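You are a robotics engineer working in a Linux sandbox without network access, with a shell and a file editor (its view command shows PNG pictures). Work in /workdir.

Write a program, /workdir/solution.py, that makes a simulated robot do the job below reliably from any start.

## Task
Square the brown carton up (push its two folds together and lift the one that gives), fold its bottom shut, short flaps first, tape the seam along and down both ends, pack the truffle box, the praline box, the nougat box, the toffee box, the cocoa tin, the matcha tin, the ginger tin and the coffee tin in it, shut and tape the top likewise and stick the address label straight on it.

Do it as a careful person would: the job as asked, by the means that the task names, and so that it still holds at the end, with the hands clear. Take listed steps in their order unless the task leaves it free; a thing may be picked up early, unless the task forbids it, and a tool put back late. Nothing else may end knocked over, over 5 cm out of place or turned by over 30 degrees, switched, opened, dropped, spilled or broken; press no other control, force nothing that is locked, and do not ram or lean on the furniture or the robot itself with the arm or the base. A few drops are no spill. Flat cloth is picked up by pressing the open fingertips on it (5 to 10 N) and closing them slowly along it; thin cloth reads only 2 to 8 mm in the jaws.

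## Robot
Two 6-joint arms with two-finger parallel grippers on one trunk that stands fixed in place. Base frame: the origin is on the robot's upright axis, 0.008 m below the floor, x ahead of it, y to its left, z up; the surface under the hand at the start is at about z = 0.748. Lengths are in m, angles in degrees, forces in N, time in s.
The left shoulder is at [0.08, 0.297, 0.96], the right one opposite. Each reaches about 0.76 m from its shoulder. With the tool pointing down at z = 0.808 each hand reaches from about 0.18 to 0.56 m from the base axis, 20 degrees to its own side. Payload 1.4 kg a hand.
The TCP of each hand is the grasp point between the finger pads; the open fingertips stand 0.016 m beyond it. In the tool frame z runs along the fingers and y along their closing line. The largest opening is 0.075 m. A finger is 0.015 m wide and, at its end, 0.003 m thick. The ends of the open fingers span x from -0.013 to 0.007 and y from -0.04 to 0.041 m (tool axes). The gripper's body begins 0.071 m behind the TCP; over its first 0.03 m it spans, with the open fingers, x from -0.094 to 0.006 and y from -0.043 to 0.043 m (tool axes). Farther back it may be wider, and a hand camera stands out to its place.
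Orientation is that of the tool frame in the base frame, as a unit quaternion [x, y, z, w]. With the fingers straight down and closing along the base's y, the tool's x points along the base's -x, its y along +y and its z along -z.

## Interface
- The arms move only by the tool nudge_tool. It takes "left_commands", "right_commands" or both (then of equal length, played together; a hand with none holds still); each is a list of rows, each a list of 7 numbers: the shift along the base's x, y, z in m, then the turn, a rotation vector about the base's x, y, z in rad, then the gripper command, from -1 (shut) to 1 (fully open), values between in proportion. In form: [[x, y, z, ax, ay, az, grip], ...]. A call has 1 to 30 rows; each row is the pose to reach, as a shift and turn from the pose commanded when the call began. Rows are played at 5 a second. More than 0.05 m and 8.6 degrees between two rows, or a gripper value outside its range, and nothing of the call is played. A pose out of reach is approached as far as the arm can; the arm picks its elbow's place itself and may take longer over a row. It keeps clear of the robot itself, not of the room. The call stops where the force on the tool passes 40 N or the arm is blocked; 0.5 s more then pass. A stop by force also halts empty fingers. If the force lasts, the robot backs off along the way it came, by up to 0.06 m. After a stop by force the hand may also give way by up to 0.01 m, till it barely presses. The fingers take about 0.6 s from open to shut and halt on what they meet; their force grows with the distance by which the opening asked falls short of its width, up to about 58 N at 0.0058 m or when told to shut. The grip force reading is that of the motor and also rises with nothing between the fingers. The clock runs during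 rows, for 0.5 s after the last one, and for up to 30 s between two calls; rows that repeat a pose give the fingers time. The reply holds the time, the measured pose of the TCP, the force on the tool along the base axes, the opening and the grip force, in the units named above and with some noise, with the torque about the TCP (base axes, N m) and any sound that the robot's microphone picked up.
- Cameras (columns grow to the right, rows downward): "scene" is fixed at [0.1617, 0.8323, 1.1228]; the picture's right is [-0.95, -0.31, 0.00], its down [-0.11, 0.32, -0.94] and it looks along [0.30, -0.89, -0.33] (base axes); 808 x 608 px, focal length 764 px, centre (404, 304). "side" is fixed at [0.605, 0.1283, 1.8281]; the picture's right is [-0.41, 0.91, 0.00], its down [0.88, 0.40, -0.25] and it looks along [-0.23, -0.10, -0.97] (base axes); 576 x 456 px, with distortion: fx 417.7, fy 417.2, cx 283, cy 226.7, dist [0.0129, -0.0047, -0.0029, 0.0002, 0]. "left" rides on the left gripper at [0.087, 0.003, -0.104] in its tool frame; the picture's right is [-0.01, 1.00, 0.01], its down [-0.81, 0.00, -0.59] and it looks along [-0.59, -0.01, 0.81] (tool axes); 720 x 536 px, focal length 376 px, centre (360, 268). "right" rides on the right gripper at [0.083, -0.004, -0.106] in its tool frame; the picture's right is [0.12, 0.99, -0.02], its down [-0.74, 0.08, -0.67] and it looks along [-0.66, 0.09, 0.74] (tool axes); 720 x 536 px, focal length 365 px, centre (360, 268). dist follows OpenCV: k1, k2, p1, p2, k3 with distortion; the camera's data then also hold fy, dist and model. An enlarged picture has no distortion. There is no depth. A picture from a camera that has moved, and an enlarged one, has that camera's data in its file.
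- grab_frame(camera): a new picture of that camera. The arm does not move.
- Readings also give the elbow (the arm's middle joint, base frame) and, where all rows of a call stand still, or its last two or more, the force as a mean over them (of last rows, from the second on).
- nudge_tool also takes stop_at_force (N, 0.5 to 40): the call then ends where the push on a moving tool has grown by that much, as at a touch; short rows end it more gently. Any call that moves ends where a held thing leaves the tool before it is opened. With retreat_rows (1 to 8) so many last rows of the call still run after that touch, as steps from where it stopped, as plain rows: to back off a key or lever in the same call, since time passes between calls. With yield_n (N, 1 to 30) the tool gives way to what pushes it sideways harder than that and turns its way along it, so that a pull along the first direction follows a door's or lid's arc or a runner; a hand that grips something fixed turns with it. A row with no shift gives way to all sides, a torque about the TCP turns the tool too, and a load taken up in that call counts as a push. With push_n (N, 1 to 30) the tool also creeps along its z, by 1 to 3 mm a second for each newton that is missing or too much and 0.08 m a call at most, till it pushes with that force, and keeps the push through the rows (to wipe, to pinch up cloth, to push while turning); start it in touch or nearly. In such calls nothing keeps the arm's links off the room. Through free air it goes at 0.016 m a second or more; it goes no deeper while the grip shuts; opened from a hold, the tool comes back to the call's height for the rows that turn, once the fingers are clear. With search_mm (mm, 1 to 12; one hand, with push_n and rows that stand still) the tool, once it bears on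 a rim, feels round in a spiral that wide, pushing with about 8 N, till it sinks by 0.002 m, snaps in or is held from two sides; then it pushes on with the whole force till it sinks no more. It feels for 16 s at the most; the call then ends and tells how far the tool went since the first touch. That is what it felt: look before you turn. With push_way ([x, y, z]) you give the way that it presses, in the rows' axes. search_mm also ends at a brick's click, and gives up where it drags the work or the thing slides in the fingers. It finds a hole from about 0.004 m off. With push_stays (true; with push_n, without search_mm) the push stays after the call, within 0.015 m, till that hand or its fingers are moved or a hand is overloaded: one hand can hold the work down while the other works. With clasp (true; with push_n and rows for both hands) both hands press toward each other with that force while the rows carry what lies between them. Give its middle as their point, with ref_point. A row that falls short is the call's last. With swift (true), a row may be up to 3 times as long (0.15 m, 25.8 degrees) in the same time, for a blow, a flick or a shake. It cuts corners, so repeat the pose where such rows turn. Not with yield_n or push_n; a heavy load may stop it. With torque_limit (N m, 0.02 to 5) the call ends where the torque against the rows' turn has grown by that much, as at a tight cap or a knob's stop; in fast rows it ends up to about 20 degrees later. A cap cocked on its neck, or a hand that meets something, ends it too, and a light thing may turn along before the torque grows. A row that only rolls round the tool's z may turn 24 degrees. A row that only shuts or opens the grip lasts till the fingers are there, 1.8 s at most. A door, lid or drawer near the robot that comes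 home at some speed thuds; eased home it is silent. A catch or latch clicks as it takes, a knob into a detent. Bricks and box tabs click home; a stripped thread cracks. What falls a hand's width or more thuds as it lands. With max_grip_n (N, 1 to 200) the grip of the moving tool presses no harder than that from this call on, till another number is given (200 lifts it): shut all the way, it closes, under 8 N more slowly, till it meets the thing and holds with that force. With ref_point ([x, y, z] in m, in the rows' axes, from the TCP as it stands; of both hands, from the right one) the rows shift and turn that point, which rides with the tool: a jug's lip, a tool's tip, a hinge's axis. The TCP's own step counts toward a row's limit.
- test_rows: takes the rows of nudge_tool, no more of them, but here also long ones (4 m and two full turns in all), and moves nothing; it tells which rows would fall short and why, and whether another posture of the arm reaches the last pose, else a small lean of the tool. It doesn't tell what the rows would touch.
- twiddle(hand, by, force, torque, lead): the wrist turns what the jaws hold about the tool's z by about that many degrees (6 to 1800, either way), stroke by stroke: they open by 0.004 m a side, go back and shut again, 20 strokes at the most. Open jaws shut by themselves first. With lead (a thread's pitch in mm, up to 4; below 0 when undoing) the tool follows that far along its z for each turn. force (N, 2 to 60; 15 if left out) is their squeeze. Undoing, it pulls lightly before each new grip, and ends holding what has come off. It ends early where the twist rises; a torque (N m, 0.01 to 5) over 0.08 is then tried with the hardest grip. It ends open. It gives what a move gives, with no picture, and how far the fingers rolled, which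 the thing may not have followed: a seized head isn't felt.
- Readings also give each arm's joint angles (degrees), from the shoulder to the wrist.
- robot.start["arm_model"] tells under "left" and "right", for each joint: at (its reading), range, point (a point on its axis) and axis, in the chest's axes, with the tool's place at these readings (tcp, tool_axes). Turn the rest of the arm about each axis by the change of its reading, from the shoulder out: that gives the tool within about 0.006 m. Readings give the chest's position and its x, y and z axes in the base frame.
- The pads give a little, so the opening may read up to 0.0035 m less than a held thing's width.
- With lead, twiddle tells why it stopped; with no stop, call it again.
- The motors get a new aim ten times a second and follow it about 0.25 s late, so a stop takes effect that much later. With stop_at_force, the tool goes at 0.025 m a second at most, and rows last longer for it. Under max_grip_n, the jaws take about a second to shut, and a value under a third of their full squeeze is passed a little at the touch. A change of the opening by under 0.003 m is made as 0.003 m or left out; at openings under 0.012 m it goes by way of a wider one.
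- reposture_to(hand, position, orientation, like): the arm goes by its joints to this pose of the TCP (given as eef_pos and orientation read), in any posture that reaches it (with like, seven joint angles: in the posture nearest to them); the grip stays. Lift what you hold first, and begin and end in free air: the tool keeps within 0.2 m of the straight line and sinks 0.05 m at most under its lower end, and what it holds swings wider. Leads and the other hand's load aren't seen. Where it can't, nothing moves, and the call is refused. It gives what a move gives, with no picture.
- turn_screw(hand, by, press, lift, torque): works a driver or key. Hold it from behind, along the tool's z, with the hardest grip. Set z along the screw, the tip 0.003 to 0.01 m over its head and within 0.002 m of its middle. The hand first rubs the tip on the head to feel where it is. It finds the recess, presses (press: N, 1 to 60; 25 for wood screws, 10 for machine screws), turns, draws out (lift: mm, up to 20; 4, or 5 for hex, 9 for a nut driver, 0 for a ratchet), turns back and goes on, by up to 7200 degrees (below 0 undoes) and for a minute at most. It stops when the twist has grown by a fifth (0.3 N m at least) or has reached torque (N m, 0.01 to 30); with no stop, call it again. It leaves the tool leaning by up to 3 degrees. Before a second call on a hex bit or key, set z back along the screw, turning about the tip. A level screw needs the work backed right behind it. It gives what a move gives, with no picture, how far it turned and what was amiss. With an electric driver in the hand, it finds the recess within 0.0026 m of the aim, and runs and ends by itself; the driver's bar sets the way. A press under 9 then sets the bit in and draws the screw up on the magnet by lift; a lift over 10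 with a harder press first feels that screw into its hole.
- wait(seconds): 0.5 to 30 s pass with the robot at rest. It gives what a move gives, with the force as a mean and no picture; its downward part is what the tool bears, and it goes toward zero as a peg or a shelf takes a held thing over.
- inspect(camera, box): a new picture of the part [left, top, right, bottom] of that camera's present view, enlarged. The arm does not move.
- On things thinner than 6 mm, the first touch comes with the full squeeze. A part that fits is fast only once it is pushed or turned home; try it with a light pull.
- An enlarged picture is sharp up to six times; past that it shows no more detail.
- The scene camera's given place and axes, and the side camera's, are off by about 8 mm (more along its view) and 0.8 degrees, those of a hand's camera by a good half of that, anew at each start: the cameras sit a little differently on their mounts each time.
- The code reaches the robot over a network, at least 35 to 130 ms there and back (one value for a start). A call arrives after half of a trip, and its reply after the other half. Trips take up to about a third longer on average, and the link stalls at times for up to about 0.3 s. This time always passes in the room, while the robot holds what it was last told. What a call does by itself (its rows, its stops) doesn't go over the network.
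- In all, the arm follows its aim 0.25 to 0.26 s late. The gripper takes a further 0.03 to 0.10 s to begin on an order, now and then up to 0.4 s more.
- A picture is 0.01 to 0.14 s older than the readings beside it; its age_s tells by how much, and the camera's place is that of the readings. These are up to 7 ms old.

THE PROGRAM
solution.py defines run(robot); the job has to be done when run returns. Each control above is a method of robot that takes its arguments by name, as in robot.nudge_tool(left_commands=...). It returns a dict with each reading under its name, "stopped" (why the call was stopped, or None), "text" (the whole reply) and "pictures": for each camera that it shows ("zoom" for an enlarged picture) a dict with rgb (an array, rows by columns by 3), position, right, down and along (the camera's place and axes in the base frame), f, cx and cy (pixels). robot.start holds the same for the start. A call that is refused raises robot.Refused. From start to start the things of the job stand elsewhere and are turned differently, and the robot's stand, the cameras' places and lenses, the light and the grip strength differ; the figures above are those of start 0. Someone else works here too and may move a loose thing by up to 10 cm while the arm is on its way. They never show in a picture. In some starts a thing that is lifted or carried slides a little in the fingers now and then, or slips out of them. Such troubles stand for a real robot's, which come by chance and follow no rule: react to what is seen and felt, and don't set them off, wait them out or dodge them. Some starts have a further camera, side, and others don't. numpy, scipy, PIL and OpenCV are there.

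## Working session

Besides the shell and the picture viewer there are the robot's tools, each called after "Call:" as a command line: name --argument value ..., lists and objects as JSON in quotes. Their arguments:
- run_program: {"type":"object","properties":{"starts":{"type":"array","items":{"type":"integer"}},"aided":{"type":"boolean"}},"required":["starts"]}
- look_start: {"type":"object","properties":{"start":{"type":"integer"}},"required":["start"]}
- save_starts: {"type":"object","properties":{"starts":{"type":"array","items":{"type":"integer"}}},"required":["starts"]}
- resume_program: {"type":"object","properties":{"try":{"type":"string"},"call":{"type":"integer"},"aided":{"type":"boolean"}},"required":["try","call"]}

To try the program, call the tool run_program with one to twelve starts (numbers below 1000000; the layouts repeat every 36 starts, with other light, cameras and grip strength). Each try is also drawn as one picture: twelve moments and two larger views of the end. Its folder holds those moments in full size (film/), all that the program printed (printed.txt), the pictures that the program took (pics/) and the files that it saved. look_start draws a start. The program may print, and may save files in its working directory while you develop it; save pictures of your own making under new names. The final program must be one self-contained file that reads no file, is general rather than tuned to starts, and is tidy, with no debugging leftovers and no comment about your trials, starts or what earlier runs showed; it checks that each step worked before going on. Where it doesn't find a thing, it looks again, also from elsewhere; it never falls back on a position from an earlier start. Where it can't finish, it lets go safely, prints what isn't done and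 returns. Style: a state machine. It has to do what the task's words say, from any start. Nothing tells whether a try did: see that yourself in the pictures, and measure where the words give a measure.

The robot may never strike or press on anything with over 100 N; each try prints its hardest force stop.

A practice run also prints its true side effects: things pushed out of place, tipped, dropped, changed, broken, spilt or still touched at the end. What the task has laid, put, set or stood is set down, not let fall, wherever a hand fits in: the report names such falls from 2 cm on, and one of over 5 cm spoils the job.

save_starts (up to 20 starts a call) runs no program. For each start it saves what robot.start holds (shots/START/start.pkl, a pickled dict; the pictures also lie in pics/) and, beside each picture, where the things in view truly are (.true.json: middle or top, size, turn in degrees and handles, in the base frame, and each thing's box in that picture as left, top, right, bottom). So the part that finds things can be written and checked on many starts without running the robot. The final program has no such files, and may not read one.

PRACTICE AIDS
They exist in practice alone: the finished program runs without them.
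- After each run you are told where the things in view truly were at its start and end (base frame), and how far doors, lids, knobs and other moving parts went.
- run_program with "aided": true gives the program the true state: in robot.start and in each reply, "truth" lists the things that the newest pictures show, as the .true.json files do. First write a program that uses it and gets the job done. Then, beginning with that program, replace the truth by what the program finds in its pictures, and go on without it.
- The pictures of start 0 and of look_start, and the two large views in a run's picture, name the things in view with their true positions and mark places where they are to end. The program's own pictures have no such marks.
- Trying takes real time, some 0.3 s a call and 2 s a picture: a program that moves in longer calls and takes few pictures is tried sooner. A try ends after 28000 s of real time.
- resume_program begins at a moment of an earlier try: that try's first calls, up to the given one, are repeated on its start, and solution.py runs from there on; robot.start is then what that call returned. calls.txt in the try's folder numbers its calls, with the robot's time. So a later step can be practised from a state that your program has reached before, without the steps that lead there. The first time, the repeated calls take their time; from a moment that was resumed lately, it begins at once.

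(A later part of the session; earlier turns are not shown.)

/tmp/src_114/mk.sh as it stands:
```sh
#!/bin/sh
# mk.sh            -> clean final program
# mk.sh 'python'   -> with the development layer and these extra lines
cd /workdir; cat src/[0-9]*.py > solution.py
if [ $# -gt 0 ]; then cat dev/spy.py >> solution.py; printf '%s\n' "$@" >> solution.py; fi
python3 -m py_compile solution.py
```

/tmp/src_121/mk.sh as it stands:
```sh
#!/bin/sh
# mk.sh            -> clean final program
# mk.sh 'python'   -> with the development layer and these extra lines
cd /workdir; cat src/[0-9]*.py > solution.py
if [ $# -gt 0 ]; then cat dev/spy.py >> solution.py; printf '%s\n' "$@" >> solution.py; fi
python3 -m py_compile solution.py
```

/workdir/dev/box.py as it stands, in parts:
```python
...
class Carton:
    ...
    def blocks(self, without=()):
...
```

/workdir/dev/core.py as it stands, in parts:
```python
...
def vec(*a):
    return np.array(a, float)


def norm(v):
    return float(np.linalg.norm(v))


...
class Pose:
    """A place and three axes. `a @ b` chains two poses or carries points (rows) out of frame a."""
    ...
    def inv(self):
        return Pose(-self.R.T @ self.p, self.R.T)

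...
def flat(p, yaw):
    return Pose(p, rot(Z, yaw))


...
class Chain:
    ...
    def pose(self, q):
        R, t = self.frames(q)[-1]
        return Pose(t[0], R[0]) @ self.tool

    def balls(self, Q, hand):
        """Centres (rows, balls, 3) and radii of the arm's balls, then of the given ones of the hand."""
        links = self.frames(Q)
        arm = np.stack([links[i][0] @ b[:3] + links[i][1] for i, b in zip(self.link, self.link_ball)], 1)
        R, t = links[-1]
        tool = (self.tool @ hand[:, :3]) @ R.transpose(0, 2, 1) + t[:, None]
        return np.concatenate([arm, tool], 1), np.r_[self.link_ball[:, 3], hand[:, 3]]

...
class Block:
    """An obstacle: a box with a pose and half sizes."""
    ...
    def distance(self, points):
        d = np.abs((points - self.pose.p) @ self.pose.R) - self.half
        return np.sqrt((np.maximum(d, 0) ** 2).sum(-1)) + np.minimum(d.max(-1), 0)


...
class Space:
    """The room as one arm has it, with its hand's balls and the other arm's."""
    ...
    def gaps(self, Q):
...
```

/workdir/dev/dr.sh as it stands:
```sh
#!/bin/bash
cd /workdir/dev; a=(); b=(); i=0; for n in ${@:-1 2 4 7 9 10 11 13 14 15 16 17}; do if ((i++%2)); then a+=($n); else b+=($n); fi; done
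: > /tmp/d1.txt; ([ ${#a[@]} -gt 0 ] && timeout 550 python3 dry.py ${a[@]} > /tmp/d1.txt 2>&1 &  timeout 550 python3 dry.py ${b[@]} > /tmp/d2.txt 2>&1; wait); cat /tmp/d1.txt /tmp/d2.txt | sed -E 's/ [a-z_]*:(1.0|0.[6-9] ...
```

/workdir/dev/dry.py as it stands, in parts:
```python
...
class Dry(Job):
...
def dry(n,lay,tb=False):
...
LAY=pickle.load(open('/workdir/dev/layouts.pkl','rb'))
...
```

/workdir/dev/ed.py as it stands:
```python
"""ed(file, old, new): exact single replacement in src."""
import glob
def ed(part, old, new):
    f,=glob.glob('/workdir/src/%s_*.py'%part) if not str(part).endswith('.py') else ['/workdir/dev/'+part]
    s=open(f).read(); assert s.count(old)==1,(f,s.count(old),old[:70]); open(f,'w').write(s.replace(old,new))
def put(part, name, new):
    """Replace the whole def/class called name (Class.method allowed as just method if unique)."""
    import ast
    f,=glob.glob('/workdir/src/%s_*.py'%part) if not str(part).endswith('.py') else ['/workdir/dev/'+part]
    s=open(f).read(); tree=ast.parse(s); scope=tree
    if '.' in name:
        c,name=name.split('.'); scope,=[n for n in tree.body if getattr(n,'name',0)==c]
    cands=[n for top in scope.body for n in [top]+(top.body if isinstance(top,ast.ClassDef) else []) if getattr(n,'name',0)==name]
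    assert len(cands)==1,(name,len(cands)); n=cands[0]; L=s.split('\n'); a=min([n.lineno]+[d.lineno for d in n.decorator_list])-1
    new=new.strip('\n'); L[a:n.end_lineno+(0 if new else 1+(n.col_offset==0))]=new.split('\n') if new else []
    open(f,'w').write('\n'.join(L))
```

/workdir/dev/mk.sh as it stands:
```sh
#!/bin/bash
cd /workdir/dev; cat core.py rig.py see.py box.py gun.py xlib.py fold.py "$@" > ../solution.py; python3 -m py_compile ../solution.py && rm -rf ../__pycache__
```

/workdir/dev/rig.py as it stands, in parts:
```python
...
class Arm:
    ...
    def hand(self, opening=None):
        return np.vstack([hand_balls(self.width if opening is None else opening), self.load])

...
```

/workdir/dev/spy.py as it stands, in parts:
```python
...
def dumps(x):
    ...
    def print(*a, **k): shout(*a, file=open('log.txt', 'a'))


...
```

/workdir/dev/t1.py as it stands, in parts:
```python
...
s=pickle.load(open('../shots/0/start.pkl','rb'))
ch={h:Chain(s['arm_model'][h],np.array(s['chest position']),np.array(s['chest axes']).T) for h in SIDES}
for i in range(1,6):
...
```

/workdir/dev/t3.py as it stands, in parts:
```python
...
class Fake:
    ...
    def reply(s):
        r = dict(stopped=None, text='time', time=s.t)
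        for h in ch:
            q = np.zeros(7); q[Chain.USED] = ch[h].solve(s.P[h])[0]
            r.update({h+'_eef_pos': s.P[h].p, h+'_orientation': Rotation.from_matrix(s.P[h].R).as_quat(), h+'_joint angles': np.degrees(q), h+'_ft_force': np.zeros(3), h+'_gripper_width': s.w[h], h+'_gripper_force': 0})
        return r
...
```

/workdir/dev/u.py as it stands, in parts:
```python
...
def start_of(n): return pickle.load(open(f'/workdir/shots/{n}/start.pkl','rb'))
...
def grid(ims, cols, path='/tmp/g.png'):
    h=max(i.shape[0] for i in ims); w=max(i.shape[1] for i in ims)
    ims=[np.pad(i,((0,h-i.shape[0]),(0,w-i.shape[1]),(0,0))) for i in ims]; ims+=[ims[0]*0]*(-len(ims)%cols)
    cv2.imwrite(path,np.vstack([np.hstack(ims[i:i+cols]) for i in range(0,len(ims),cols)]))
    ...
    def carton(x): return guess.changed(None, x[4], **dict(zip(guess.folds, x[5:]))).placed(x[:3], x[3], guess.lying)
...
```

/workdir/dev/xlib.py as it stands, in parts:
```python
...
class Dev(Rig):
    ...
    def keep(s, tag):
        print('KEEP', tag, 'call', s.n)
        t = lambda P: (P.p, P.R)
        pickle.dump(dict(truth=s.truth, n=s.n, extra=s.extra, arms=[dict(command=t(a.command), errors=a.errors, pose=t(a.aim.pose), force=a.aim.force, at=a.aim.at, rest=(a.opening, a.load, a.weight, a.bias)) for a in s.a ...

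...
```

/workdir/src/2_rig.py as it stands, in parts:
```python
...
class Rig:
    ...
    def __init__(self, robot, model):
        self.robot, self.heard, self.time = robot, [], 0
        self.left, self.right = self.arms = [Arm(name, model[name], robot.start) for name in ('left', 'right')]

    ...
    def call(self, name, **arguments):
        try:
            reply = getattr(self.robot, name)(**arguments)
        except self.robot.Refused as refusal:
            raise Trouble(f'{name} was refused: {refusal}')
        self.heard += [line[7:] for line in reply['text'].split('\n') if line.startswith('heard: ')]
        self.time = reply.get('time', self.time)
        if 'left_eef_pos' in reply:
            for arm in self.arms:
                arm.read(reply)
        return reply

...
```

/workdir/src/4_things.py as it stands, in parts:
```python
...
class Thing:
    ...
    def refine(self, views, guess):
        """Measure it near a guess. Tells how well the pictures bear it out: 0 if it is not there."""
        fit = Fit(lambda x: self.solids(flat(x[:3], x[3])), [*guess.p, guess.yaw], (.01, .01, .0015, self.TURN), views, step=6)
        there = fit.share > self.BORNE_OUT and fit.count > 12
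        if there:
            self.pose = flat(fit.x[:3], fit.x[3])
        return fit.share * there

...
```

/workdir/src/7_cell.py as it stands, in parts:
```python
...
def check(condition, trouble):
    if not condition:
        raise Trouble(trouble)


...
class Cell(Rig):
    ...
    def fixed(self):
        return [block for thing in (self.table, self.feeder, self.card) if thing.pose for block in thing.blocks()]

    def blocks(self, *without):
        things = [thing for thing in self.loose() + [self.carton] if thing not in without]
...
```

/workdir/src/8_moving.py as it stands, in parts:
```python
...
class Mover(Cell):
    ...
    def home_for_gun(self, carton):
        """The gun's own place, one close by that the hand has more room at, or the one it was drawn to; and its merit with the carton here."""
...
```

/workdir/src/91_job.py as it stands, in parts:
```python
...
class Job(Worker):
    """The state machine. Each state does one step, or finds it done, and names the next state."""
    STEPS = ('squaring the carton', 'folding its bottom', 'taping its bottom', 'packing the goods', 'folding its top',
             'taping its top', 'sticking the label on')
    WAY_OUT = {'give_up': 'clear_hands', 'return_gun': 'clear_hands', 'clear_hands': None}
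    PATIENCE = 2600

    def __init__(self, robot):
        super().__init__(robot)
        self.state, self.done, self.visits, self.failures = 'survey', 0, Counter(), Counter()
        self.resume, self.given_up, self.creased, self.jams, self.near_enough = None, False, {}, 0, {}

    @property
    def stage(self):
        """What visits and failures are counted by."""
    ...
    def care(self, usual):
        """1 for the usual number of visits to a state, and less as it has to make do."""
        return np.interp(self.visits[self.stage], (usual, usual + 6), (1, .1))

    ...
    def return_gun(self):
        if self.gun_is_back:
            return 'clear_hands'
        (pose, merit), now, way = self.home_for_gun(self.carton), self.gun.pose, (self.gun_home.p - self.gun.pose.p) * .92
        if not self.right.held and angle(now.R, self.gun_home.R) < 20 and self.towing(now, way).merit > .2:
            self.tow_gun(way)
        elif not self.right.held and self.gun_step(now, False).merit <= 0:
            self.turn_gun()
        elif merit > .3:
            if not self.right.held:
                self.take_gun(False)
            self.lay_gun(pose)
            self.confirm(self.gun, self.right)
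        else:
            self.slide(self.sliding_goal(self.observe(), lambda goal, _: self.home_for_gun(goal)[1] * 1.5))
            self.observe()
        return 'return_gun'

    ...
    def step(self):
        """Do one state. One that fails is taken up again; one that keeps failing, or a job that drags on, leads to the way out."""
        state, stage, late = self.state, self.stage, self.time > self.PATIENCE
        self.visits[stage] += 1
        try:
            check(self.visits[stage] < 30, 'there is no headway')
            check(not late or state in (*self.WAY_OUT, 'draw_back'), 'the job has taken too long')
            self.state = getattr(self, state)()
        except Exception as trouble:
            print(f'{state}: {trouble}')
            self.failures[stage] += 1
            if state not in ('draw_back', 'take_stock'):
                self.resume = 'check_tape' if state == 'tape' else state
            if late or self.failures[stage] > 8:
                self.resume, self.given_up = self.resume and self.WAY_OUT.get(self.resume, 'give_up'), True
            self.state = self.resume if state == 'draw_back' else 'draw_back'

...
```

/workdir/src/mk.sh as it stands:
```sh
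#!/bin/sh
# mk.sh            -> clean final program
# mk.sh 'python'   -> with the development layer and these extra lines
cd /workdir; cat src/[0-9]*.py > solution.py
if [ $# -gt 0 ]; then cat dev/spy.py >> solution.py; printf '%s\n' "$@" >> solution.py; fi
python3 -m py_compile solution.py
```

```bash
cd /workdir; cut -c250-900 /tmp/dry23.txt; sed -n '/def roll_tape/,/def cut_tape/p' src/90_work.py | head -48; timeout 200 dev/q <<'E'
import dry as D, sys
from dry import *
print(LAY[23]['table'],LAY[23].get('card'))
old=D.Dry.follow
def follow(s,rows,op):
    a=s.right
    if a in rows and s.card.pose and s.state in('tape','return_gun','check_tape'):
        Q=np.array(rows[a]); C,r=a.balls(Q,a.hand()); out=[]
        wall=Block(s.table.pose@Pose((.9,-.7,.5)),(.1,2,1))
        for name,bl in (('card',s.card.blocks()),('carton',s.carton.blocks()),('wall',[wall])):
            d=np.min([b.distance(C)-r for b in bl],0); i,k=np.unravel_index(d.argmin(),d.shape); out.append('%s %d row%d ball%d'%(name,d.min()*1e3,i,k-len(a.chain.link)))
        f=sys._getframe(1); n=[]
        while len(n)<4: n.append(f.f_code.co_name); f=f.f_back
        print(s.state,s.done,'.'.join(n[1:]),'gun' if a.held else '',len(Q),*out,'zmax',round(C[...,2].max(),2),'rmax',round(np.linalg.norm(C[...,:2]-a.chain.base[:2],axis=2).max(),2))
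    return old(s,rows,op)
D.Dry.follow=follow
j=dry(23,LAY[23]); print([(mm(p.foot),round(p.pose.yaw)) for p in j.places], j.home_for_gun(j.carton)[1])
E
```

```text
 square:0.9 S(0.43,-0.10,-85) C(0.38,-0.10,-85) C(0.42,-0.13,-46) stand:0.2/4s fold:0.7/4s tape:0.7 check_tape:1.0 ggin(590,215)(410,170) D gtru(697,22)(673,32) gtru(673,32)(590,215) gather:0.1 S(0.43,-0.13,-76) turn_over:0.4/7s C(0.33,-0.03,-120) set_up:0.9 gtru(590,215)(515,290) gnou(590,125)(470,110) gpra(320,-705)(470,-85) gpra(470,-85)(455,110) gpra(455,110)(515,290) gmat(245,-765)(470,-85) gmat(470,-85)(470,245) pack:0.2/6s C(0.51,-0.08,-41) stand:0.9 fold:0.7 tape:0.7 check_tape:1.0 S(0.34,-0.10,-71) label:0.5/6s TOW(-95,69) D return_gun:0.9 clear_hands:1.0

    def roll_tape(self, within):
        """With the gun in the right hand: hold the long flaps shut and tape up one end, along the seam and down the other."""
        carton, (left, right), wide, high = self.carton, self.arms, AT_WALL + .005, ON_TOP + .004
        course, (hold, steady) = taping_plan().best(right, carton.pose, self.fixed()), self.holding(carton, right.grip)
        check(min(course.merit, hold.merit, steady.merit) > 0, 'the hands cannot tape the carton where it stands')
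        self.move(right, course.aims[0].pose)
        self.check_gun(within)
        right.busy, self.heard = True, []
        self.shut_flaps(hold)
        self.float_roller(10, (wide, -TAB))
        for z in (-TAB, -.042, -.025, -.008):
            self.press_roller(AT_WALL, z, 10, -X * 5.5)
        check('rip' in self.heard, 'the tape does not run')
        self.float_roller(6, (wide, -.008), (wide, .01), (.122, high), (.104, high))
        for point in ((.104, ON_TOP, 6), TAPING[3]):
            self.press_roller(*point, -Z * 6)
        self.back_off({left: Z * .03})
        self.dab(steady.aims[0].within(self.carton.pose @ carton.pose.inv()), 18)
        for point in (*TAPING[4:6], (-.08, ON_TOP, -42), TAPING[6]):
            self.press_roller(*point, -Z * 6)
        self.go({left: left.aim.exerting(-Z * 9)})
        self.float_roller(-55, (-.1, high), (-.122, high), (-wide, .012))
        self.float_roller(-55, (-wide, -.01))
        self.go({left: left.aim.exerting(-Z * 18)})
        for z in (-.01, -.026, -.042, -TAB):
            self.press_roller(-AT_WALL, z, -55, X * 6)
        self.cut_tape()
        self.back_off({left: Z * .03})
        self.move(left, raised(left, 45))
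        self.back_off({right: Z * .08})
        right.busy = False

    def cut_tape(self):
(array([0.49 , 0.36 , 0.748]), -38.0) (array([ 0.486, -0.413,  0.75 ]), -37.90249139246748)
tape 2 move.approach.approach  17 card 38 row11 ball19 carton 80 row2 ball0 wall 239 row12 ball-2 zmax 1.28 rmax 0.46
tape 2 move.roll_tape.tape gun 39 card 6 row9 ball0 carton 28 row38 ball49 wall 80 row19 ball40 zmax 1.35 rmax 0.65
tape 2 move.lower_gun.put_down gun 41 card 27 row27 ball41 carton 28 row10 ball47 wall 227 row27 ball41 zmax 1.27 rmax 0.5
check_tape 2 see_carton.observe.check_tape  26 card 28 row6 ball19 carton 66 row19 ball0 wall 218 row6 ball-2 zmax 1.28 rmax 0.45
tape 5 move.approach.approach  18 card 24 row11 ball19 carton 169 row1 ball0 wall 230 row12 ball-2 zmax 1.28 rmax 0.46
tape 5 move.roll_tape.tape gun 55 card 13 row47 ball34 carton 29 row54 ball47 wall -27 row28 ball47 zmax 1.32 rmax 0.77
tape 5 move.lower_gun.put_down gun 41 card 24 row27 ball41 carton 28 row11 ball47 wall 233 row36 ball-2 zmax 1.25 rmax 0.5
check_tape 5 see_carton.observe.check_tape  17 card 36 row4 ball19 carton 155 row14 ball0 wall 233 row3 ball-2 zmax 1.27 rmax 0.45
return_gun 7 move.approach.approach  26 card 40 row17 ball0 carton 89 row5 ball2 wall 234 row17 ball-2 zmax 1.27 rmax 0.47
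return_gun 7 move.lower_gun.put_down gun 24 card 52 row23 ball50 carton 190 row14 ball-12 wall 259 row16 ball49 zmax 1.23 rmax 0.53
return_gun 7 move.approach.approach  14 card 85 row13 ball-2 carton 185 row13 ball-12 wall 262 row13 ball-2 zmax 1.23 rmax 0.42
23 ok cpu 69 sim 2038 survey:1.0 g g g g TOW(103,-75) D GUN1(0.13,-0.74,-148) PARKpra(499,-205)(320,-705) PARKmat(577,-181)(245,-765) prepare:0.4/35s S(0.37,-0.16,-85) square:0.9 S(0.43,-0.10,-85) C(0.38,-0.10,-85) C(0.42,-0.13,-46) stand:0.2/4s fold:0.7/4s tape:0.7 check_tape:1.0 g D g g gather:0.1 S(0.43,-0.13,-76) turn_over:0.4/6s C(0.33,-0.03,-120) set_up:0.9 g g g g g g g pack:0.2/5s C(0.51,-0.08,-41) stand:0.9 fold:0.7 tape:0.7 check_tape:1.0 S(0.34,-0.10,-71) label:0.5/5s TOW(-95,69) D return_gun:0.9 clear_hands:1.0
[('(423,-130,748)', -46), ('(325,-25,748)', -120), ('(505,-85,748)', -41)] 0.41778916251638953
```

```bash
cd /workdir; sed -n '/^class Table/,/^class Thing/p' src/4_things.py; grep -n "def surroundings" -A3 src/*.py; grep -n "\[1:\]" src/[789]*.py | grep "blocks\|fixed\|surr" | cut -c1-150; timeout 100 dev/q <<'E'
from dry import *
import json
ims=[]
for n in range(36):
    s=start_of(n); L=LAY[n]; T=flat(*L['table']); card=(T.inv()@L['card'][0]) if 'card' in L else vec(0,0,0)
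    far=max((T.inv()@vec(*v[0][:2],0))[0] for k,v in L.items() if k.endswith(('box','tin')))
    print(n,round(T.yaw),'card%d'%(card[0]*1e3),'far%d'%(far*1e3),end=' | ')
    c=s['pictures'].get('side')
    if c is None: continue
    R=np.array([c['right'],c['down'],c['along']]); p=np.array(c['position'])
    if n==23:
        for uv in ((255,41),(110,216),(530,193)):
            d=R.T@vec((uv[0]-c['cx'])/c['f'],(uv[1]-c['cy'])/c['f'],1); print('\ncorner',mm(T.inv()@(p+d*(T.p[2]-p[2])/d[2])))
    im=np.ascontiguousarray(c['rgb'][:,:,::-1])
    for x,col in ((0,(0,255,0)),(.7,(0,0,255))):
        for y in np.linspace(0,-1.3,14):
            q=R@(T@vec(x,y,0)-p); cv2.circle(im,(int(q[0]/q[2]*c['f']+c['cx']),int(q[1]/q[2]*c['f']+c['cy'])),3,col,-1)
    cv2.putText(im,str(n),(5,30),0,1,(0,255,255),2); ims.append(cv2.resize(im,None,fx=.55,fy=.55,interpolation=cv2.INTER_AREA))
grid(ims[::2][:8],4)
E
```

```text
class Table:
    """The table top, with its frame at the near left corner."""
    WIDTH = 1.275

    def __init__(self, views, height):
        dark, w = votes(views, DARK, height), self.WIDTH
        edges = [np.vstack([line((-d, 0), (-d, -w)), line((0, d), (.25, d)), line((0, -w - d), (.25, -w - d))]) for d in (.01, -.01)]
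        place, yaw, self.score = seek([(dark, edges[0], 1), (dark, edges[1], -1)], range(-45, 46))
        self.z, self.pose = height, flat(place + Z * height, yaw)

    def inside(self, points):
        """How far points lie within the edges."""
        x, y, _ = np.moveaxis(self.pose.inv() @ points, -1, 0)
        return np.minimum(x, np.minimum(-y, y + self.WIDTH))

    def missed_by(self, eye, rays):
        """Which rays go past its edges."""
        return self.inside(eye + rays * (self.z - eye[2]) / np.minimum(rays[..., 2:], -.01)) < 0

    def blocks(self, sunk=0):
        return [Block(self.pose @ Pose((.4, -self.WIDTH / 2, -.1 - sunk)), (.41, self.WIDTH / 2 + .01, .1))]


class Thing:
src/8_moving.py:37:    def surroundings(self):
src/8_moving.py-38-        """What the carton and the hands have to keep clear of; the goods can be put aside."""
src/8_moving.py-39-        return self.fixed() + (self.gun.blocks() if self.gun_turned and not self.right.held else [])
src/8_moving.py-40-
src/8_moving.py:43:        return min((self.table.inside(points).min() + .035) / .04, gap_to(points, 0, self.surroundings()[1:] + ROBOT) / .025, 1)
src/8_moving.py:178:        free = np.min([block.distance(spots + Z * .02) for block in self.blocks(good)[1:] + ROBOT], 0)
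src/8_moving.py:233:        first, *gaps = (gap_to(balls[:, :3], balls[:, 3], blocks[1:]) for balls in (self.gun.balls(start + shift * i / 7) for i in
src/8_moving.py:265:        blocks, gun, choices = self.blocks(self.gun)[1:] + ROBOT, self.gun, []
src/8_moving.py:299:            room = min(gap_to(balls[:, :3], balls[:, 3], column) / .04, gap_to(balls[:, :3], balls[:, 3], blocks[1:]) / .01)
src/8_moving.py:318:        room = min(min(gap_to(stage.points(), 0, blocks[1:] + ROBOT) for stage in stages[1:]) / .015, 1)
src/8_moving.py:348:        blocks = self.table.blocks(.011) + self.surroundings()[1:]
src/90_work.py:63:        return packing_plan(tilt, *place[1:], place[0] is Box).best(self.left, carton.pose, self.surroundings(), None, least)
src/90_work.py:94:        options = [[squaring_plan(arm.side, off, start).best(arm, base, self.table.blocks(.011) + self.fixed()[1:]) for arm in self.
0 -1 card428 far426 | 1 1 card479 far449 | 2 -5 card481 far429 | 3 4 card493 far427 | 4 3 card504 far412 | 5 -1 card487 far376 | 6 1 card473 far459 | 7 0 card481 far435 | 8 4 card451 far330 | 9 -6 card483 far393 | 10 -4 card496 far377 | 11 5 card473 far415 | 12 7 card459 far384 | 13 6 card421 far463 | 14 -3 card480 far405 | 15 6 card468 far466 | 16 1 card484 far386 | 17 6 card486 far397 | 18 -1 card476 far398 | 19 0 card477 far414 | 20 -2 card483 far365 | 21 0 card473 far429 | 22 0 card469 far439 | 23 -38 card472 far401 | 
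corner (727,-1,0)

corner (14,10,0)

corner (729,-951,0)
24 -4 card483 far415 | 25 -1 card483 far420 | 26 3 card478 far434 | 27 4 card472 far393 | 28 3 card448 far430 | 29 0 card496 far438 | 30 -7 card467 far378 | 31 -1 card409 far502 | 32 -3 card462 far392 | 33 2 card497 far422 | 34 2 card502 far402 | 35 -4 card474 far427 | 
```

View /tmp/g.png

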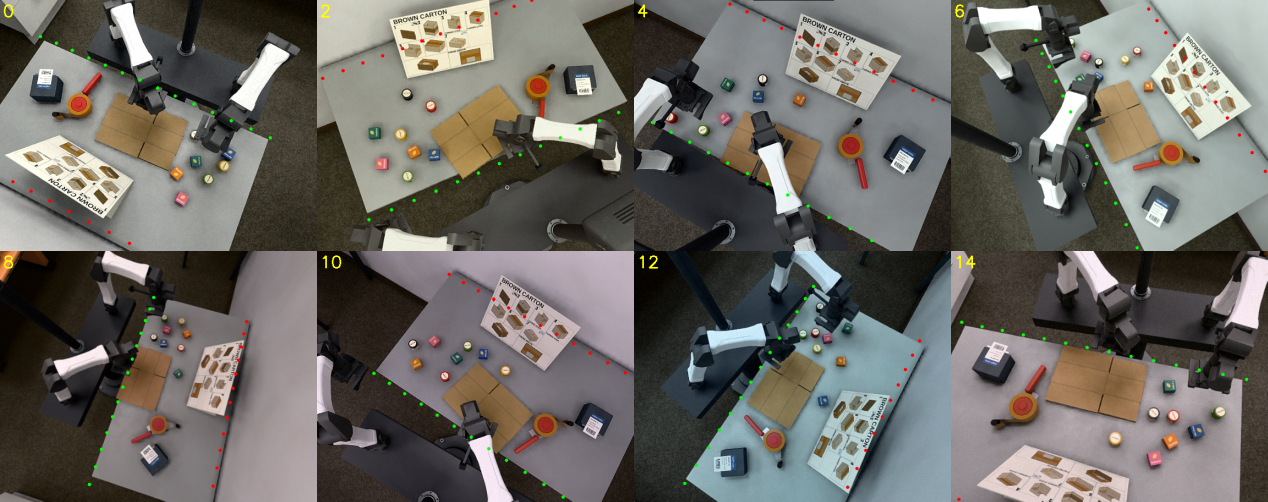

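```bash
cd /workdir; timeout 20 dev/q <<'E'
from ed import *
ed(4,'''    """The table top, with its frame at the near left corner."""
    WIDTH = 1.275
''','''    """The table top, with its frame at the near left corner, and the wall behind it."""
    WIDTH, DEPTH = 1.275, .715
''')
ed(4,'''(.41, self.WIDTH / 2 + .01, .1))]
''','''(.41, self.WIDTH / 2 + .01, .1))]

    def wall(self):
        return Block(self.pose @ Pose((self.DEPTH + .2, -self.WIDTH / 2, 0)), (.2, self.WIDTH, 1.5))
''')
ed(7,'''if thing.pose for block in thing.blocks()]

    def blocks''','''if thing.pose for block in thing.blocks()] + [self.table.wall()]

    def blocks''')
E
grep -n "self.fixed()\|self.blocks(" src/7_cell.py src/91_job.py | cut -c1-110 | head -20; sed -n '/def overview/,/return views + /p' src/7_cell.py; timeout 300 dev/q <<'E'
import dry as D, sys, u
from dry import *
old=Space.route; keep=[]; depth=[0]
def route(s,q0,q1,margin=.02,shunned=()):
    depth[0]+=1; t=time.time(); w=old(s,q0,q1,margin,shunned); depth[0]-=1
    if depth[0]: print('   fallback',margin)
    elif not w or len(w)>2:
        f=sys._getframe(2); n=[]
        while len(n)<3: n.append(f.f_code.co_name); f=f.f_back
        if time.time()-t>.25 or len(s.hand)>50:
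            print(len(keep),'.'.join(n),len(s.hand),w and len(w),'%.1fs'%(time.time()-t),np.degrees(q0).round().astype(int),np.degrees(q1).round().astype(int),'ends',(s.gaps(np.array([q0,q1]))*1e3).round())
            keep.append((s,q0,q1,shunned))
    return w
Space.route=route
j=dry(23,LAY[23]); open('/tmp/routes.pkl','wb').write(dumps(keep))
E
```

```text
src/7_cell.py:53:        return self.fixed() + self.unknown + [block for thing in things for block in thing.bl
src/7_cell.py:87:        self.move(arm, arm.chain.pose(min(self.viewpoints(arm, target, (.22, .3), self.blocks
src/7_cell.py:158:        for q in spread(self.viewpoints(arm, target, distances, self.blocks()), arm.q, count
src/7_cell.py:248:            blocks = self.blocks() + halos[:1] + [Block(Pose((.5, np.clip(target[1], -.08, .
src/7_cell.py:252:            self.travel(goals, self.blocks(), Arm.FULL, shunned=halos)
src/7_cell.py:282:        self.travel(goals, self.blocks(), {arm: opening}, shunned=sag)
src/7_cell.py:289:            self.travel({step.arm: step.aims[0].pose for step in steps}, self.blocks(), open
src/91_job.py:147:        self.make_room(zone_of(taping_plan().best(self.right, self.carton.pose, self.fixed()
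src/91_job.py:259:        self.travel({arm: raised(arm, arm.side * 30) for arm in self.arms if not arm.held}, 
    def overview(self):
        """Pictures of the whole table."""
        views, low = [], [Block(Pose((.6, 0, TABLE_ABOUT)), (.45, .9, .11))]
        for how in [(yaw, 0, .3, 1.) for yaw in (35, 0, -35)] + [(yaw, 15, .32, 1.08) for yaw in (-30, -5, 25)]:
            self.travel({arm: raised(arm, *how) for arm in self.arms}, low, Arm.FULL)
            views += [self.look(arm) for arm in self.arms]
        return views + [self.look()], low
0 move.lower_gun.put_down 68 5 0.2s [-72   0 141  26  75 -48] [-71  36  94  46 109  76] ends [ 9. 27.]
1 move.roll_tape.tape 68 7 0.2s [-61  37  98  44 110 -93] [-13  25  80  21  35 -20] ends [28. 21.]
2 move.lower_gun.put_down 68 6 0.3s [ 82  -7 111   9 139 -24] [-62  38  98  43 110 -94] ends [24. 28.]
3 move.tour.review_goods 47 10 0.4s [  0  51  67  42  48 -62] [ 57  38 134 -12 164 -93] ends [30. 19.]
4 see_carton.observe.turn_over 47 5 0.3s [-31   8 140  21  35  90] [ 16   7  82  76  86 -59] ends [30. 30.]
5 move.roll_tape.tape 68 6 0.3s [-61  37  98  44 110 -93] [ -5  52  54  18  37 -17] ends [28.  9.]
6 move.lower_gun.put_down 68 7 0.2s [ 70   3 121 -15 123 -32] [-62  38  98  43 110 -94] ends [29. 28.]
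7 move.stick_label.label 51 7 0.2s [-133    8  118   58   56   -6] [ 13  16 100  70  44  -9] ends [10. 20.]
   fallback 0.02
8 move.lower_gun.put_down 68 4 0.7s [-70  35  94  47 110  77] [-71   3 141  23  75 -47] ends [27. 11.]
23 ok cpu 73 sim 2038 survey:1.0 g g g g TOW(103,-75) D GUN1(0.13,-0.74,-148) PARKpra(499,-205)(320,-705) PARKmat(577,-181)(245,-765) prepare:0.4/36s S(0.37,-0.16,-85) square:0.9 S(0.43,-0.10,-85) C(0.38,-0.10,-85) C(0.42,-0.13,-46) stand:0.2/4s fold:0.7/4s tape:0.7 check_tape:1.0 g D g g gather:0.1 S(0.43,-0.13,-76) turn_over:0.4/7s C(0.33,-0.03,-120) set_up:0.9 g g g g g g g pack:0.2/6s C(0.51,-0.08,-41) stand:0.9 fold:0.7 tape:0.7 check_tape:1.0 S(0.34,-0.10,-71) label:0.5/6s TOW(-95,69) D return_gun:0.9 clear_hands:1.0
```

```bash
cd /workdir; timeout 20 dev/q <<'E'
from ed import *
ed(2,'''        self.robot, self.heard, self.time = robot, [], 0
''','''        self.robot, self.heard = robot, []
''')
ed(2,'''        self.time = reply.get('time', self.time)
''','')
ed(91,'''    PATIENCE = 2600
''','')
ed(91,'''one that keeps failing, or a job that drags on, leads to the way out."""
        state, stage, late = self.state, self.stage, self.time > self.PATIENCE
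''','''one that keeps failing leads to the way out."""
        state, stage = self.state, self.stage
''')
ed(91,'''            check(not late or state in (*self.WAY_OUT, 'draw_back'), 'the job has taken too long')
''','')
ed(91,'''            if late or self.failures[stage] > 8:''','''            if self.failures[stage] > 8:''')
ed(91,'''        elif merit > .3:
''','''        elif merit > .3 * self.care(2):
''')
E
src/mk.sh "def UNTIL(job): return sum(job.failures.values())>16 or max(job.failures.values(),default=0)>5 or job.n>1600"; (setsid nice -n 19 bash -c 'for g in "0 7" "8 15" "16 22" "24 29" "30 35"; do dev/dr.sh $(seq $g); done > /tmp/dry_all.txt 2>&1' >/dev/null 2>&1 &)
```

```text
(no output)
```

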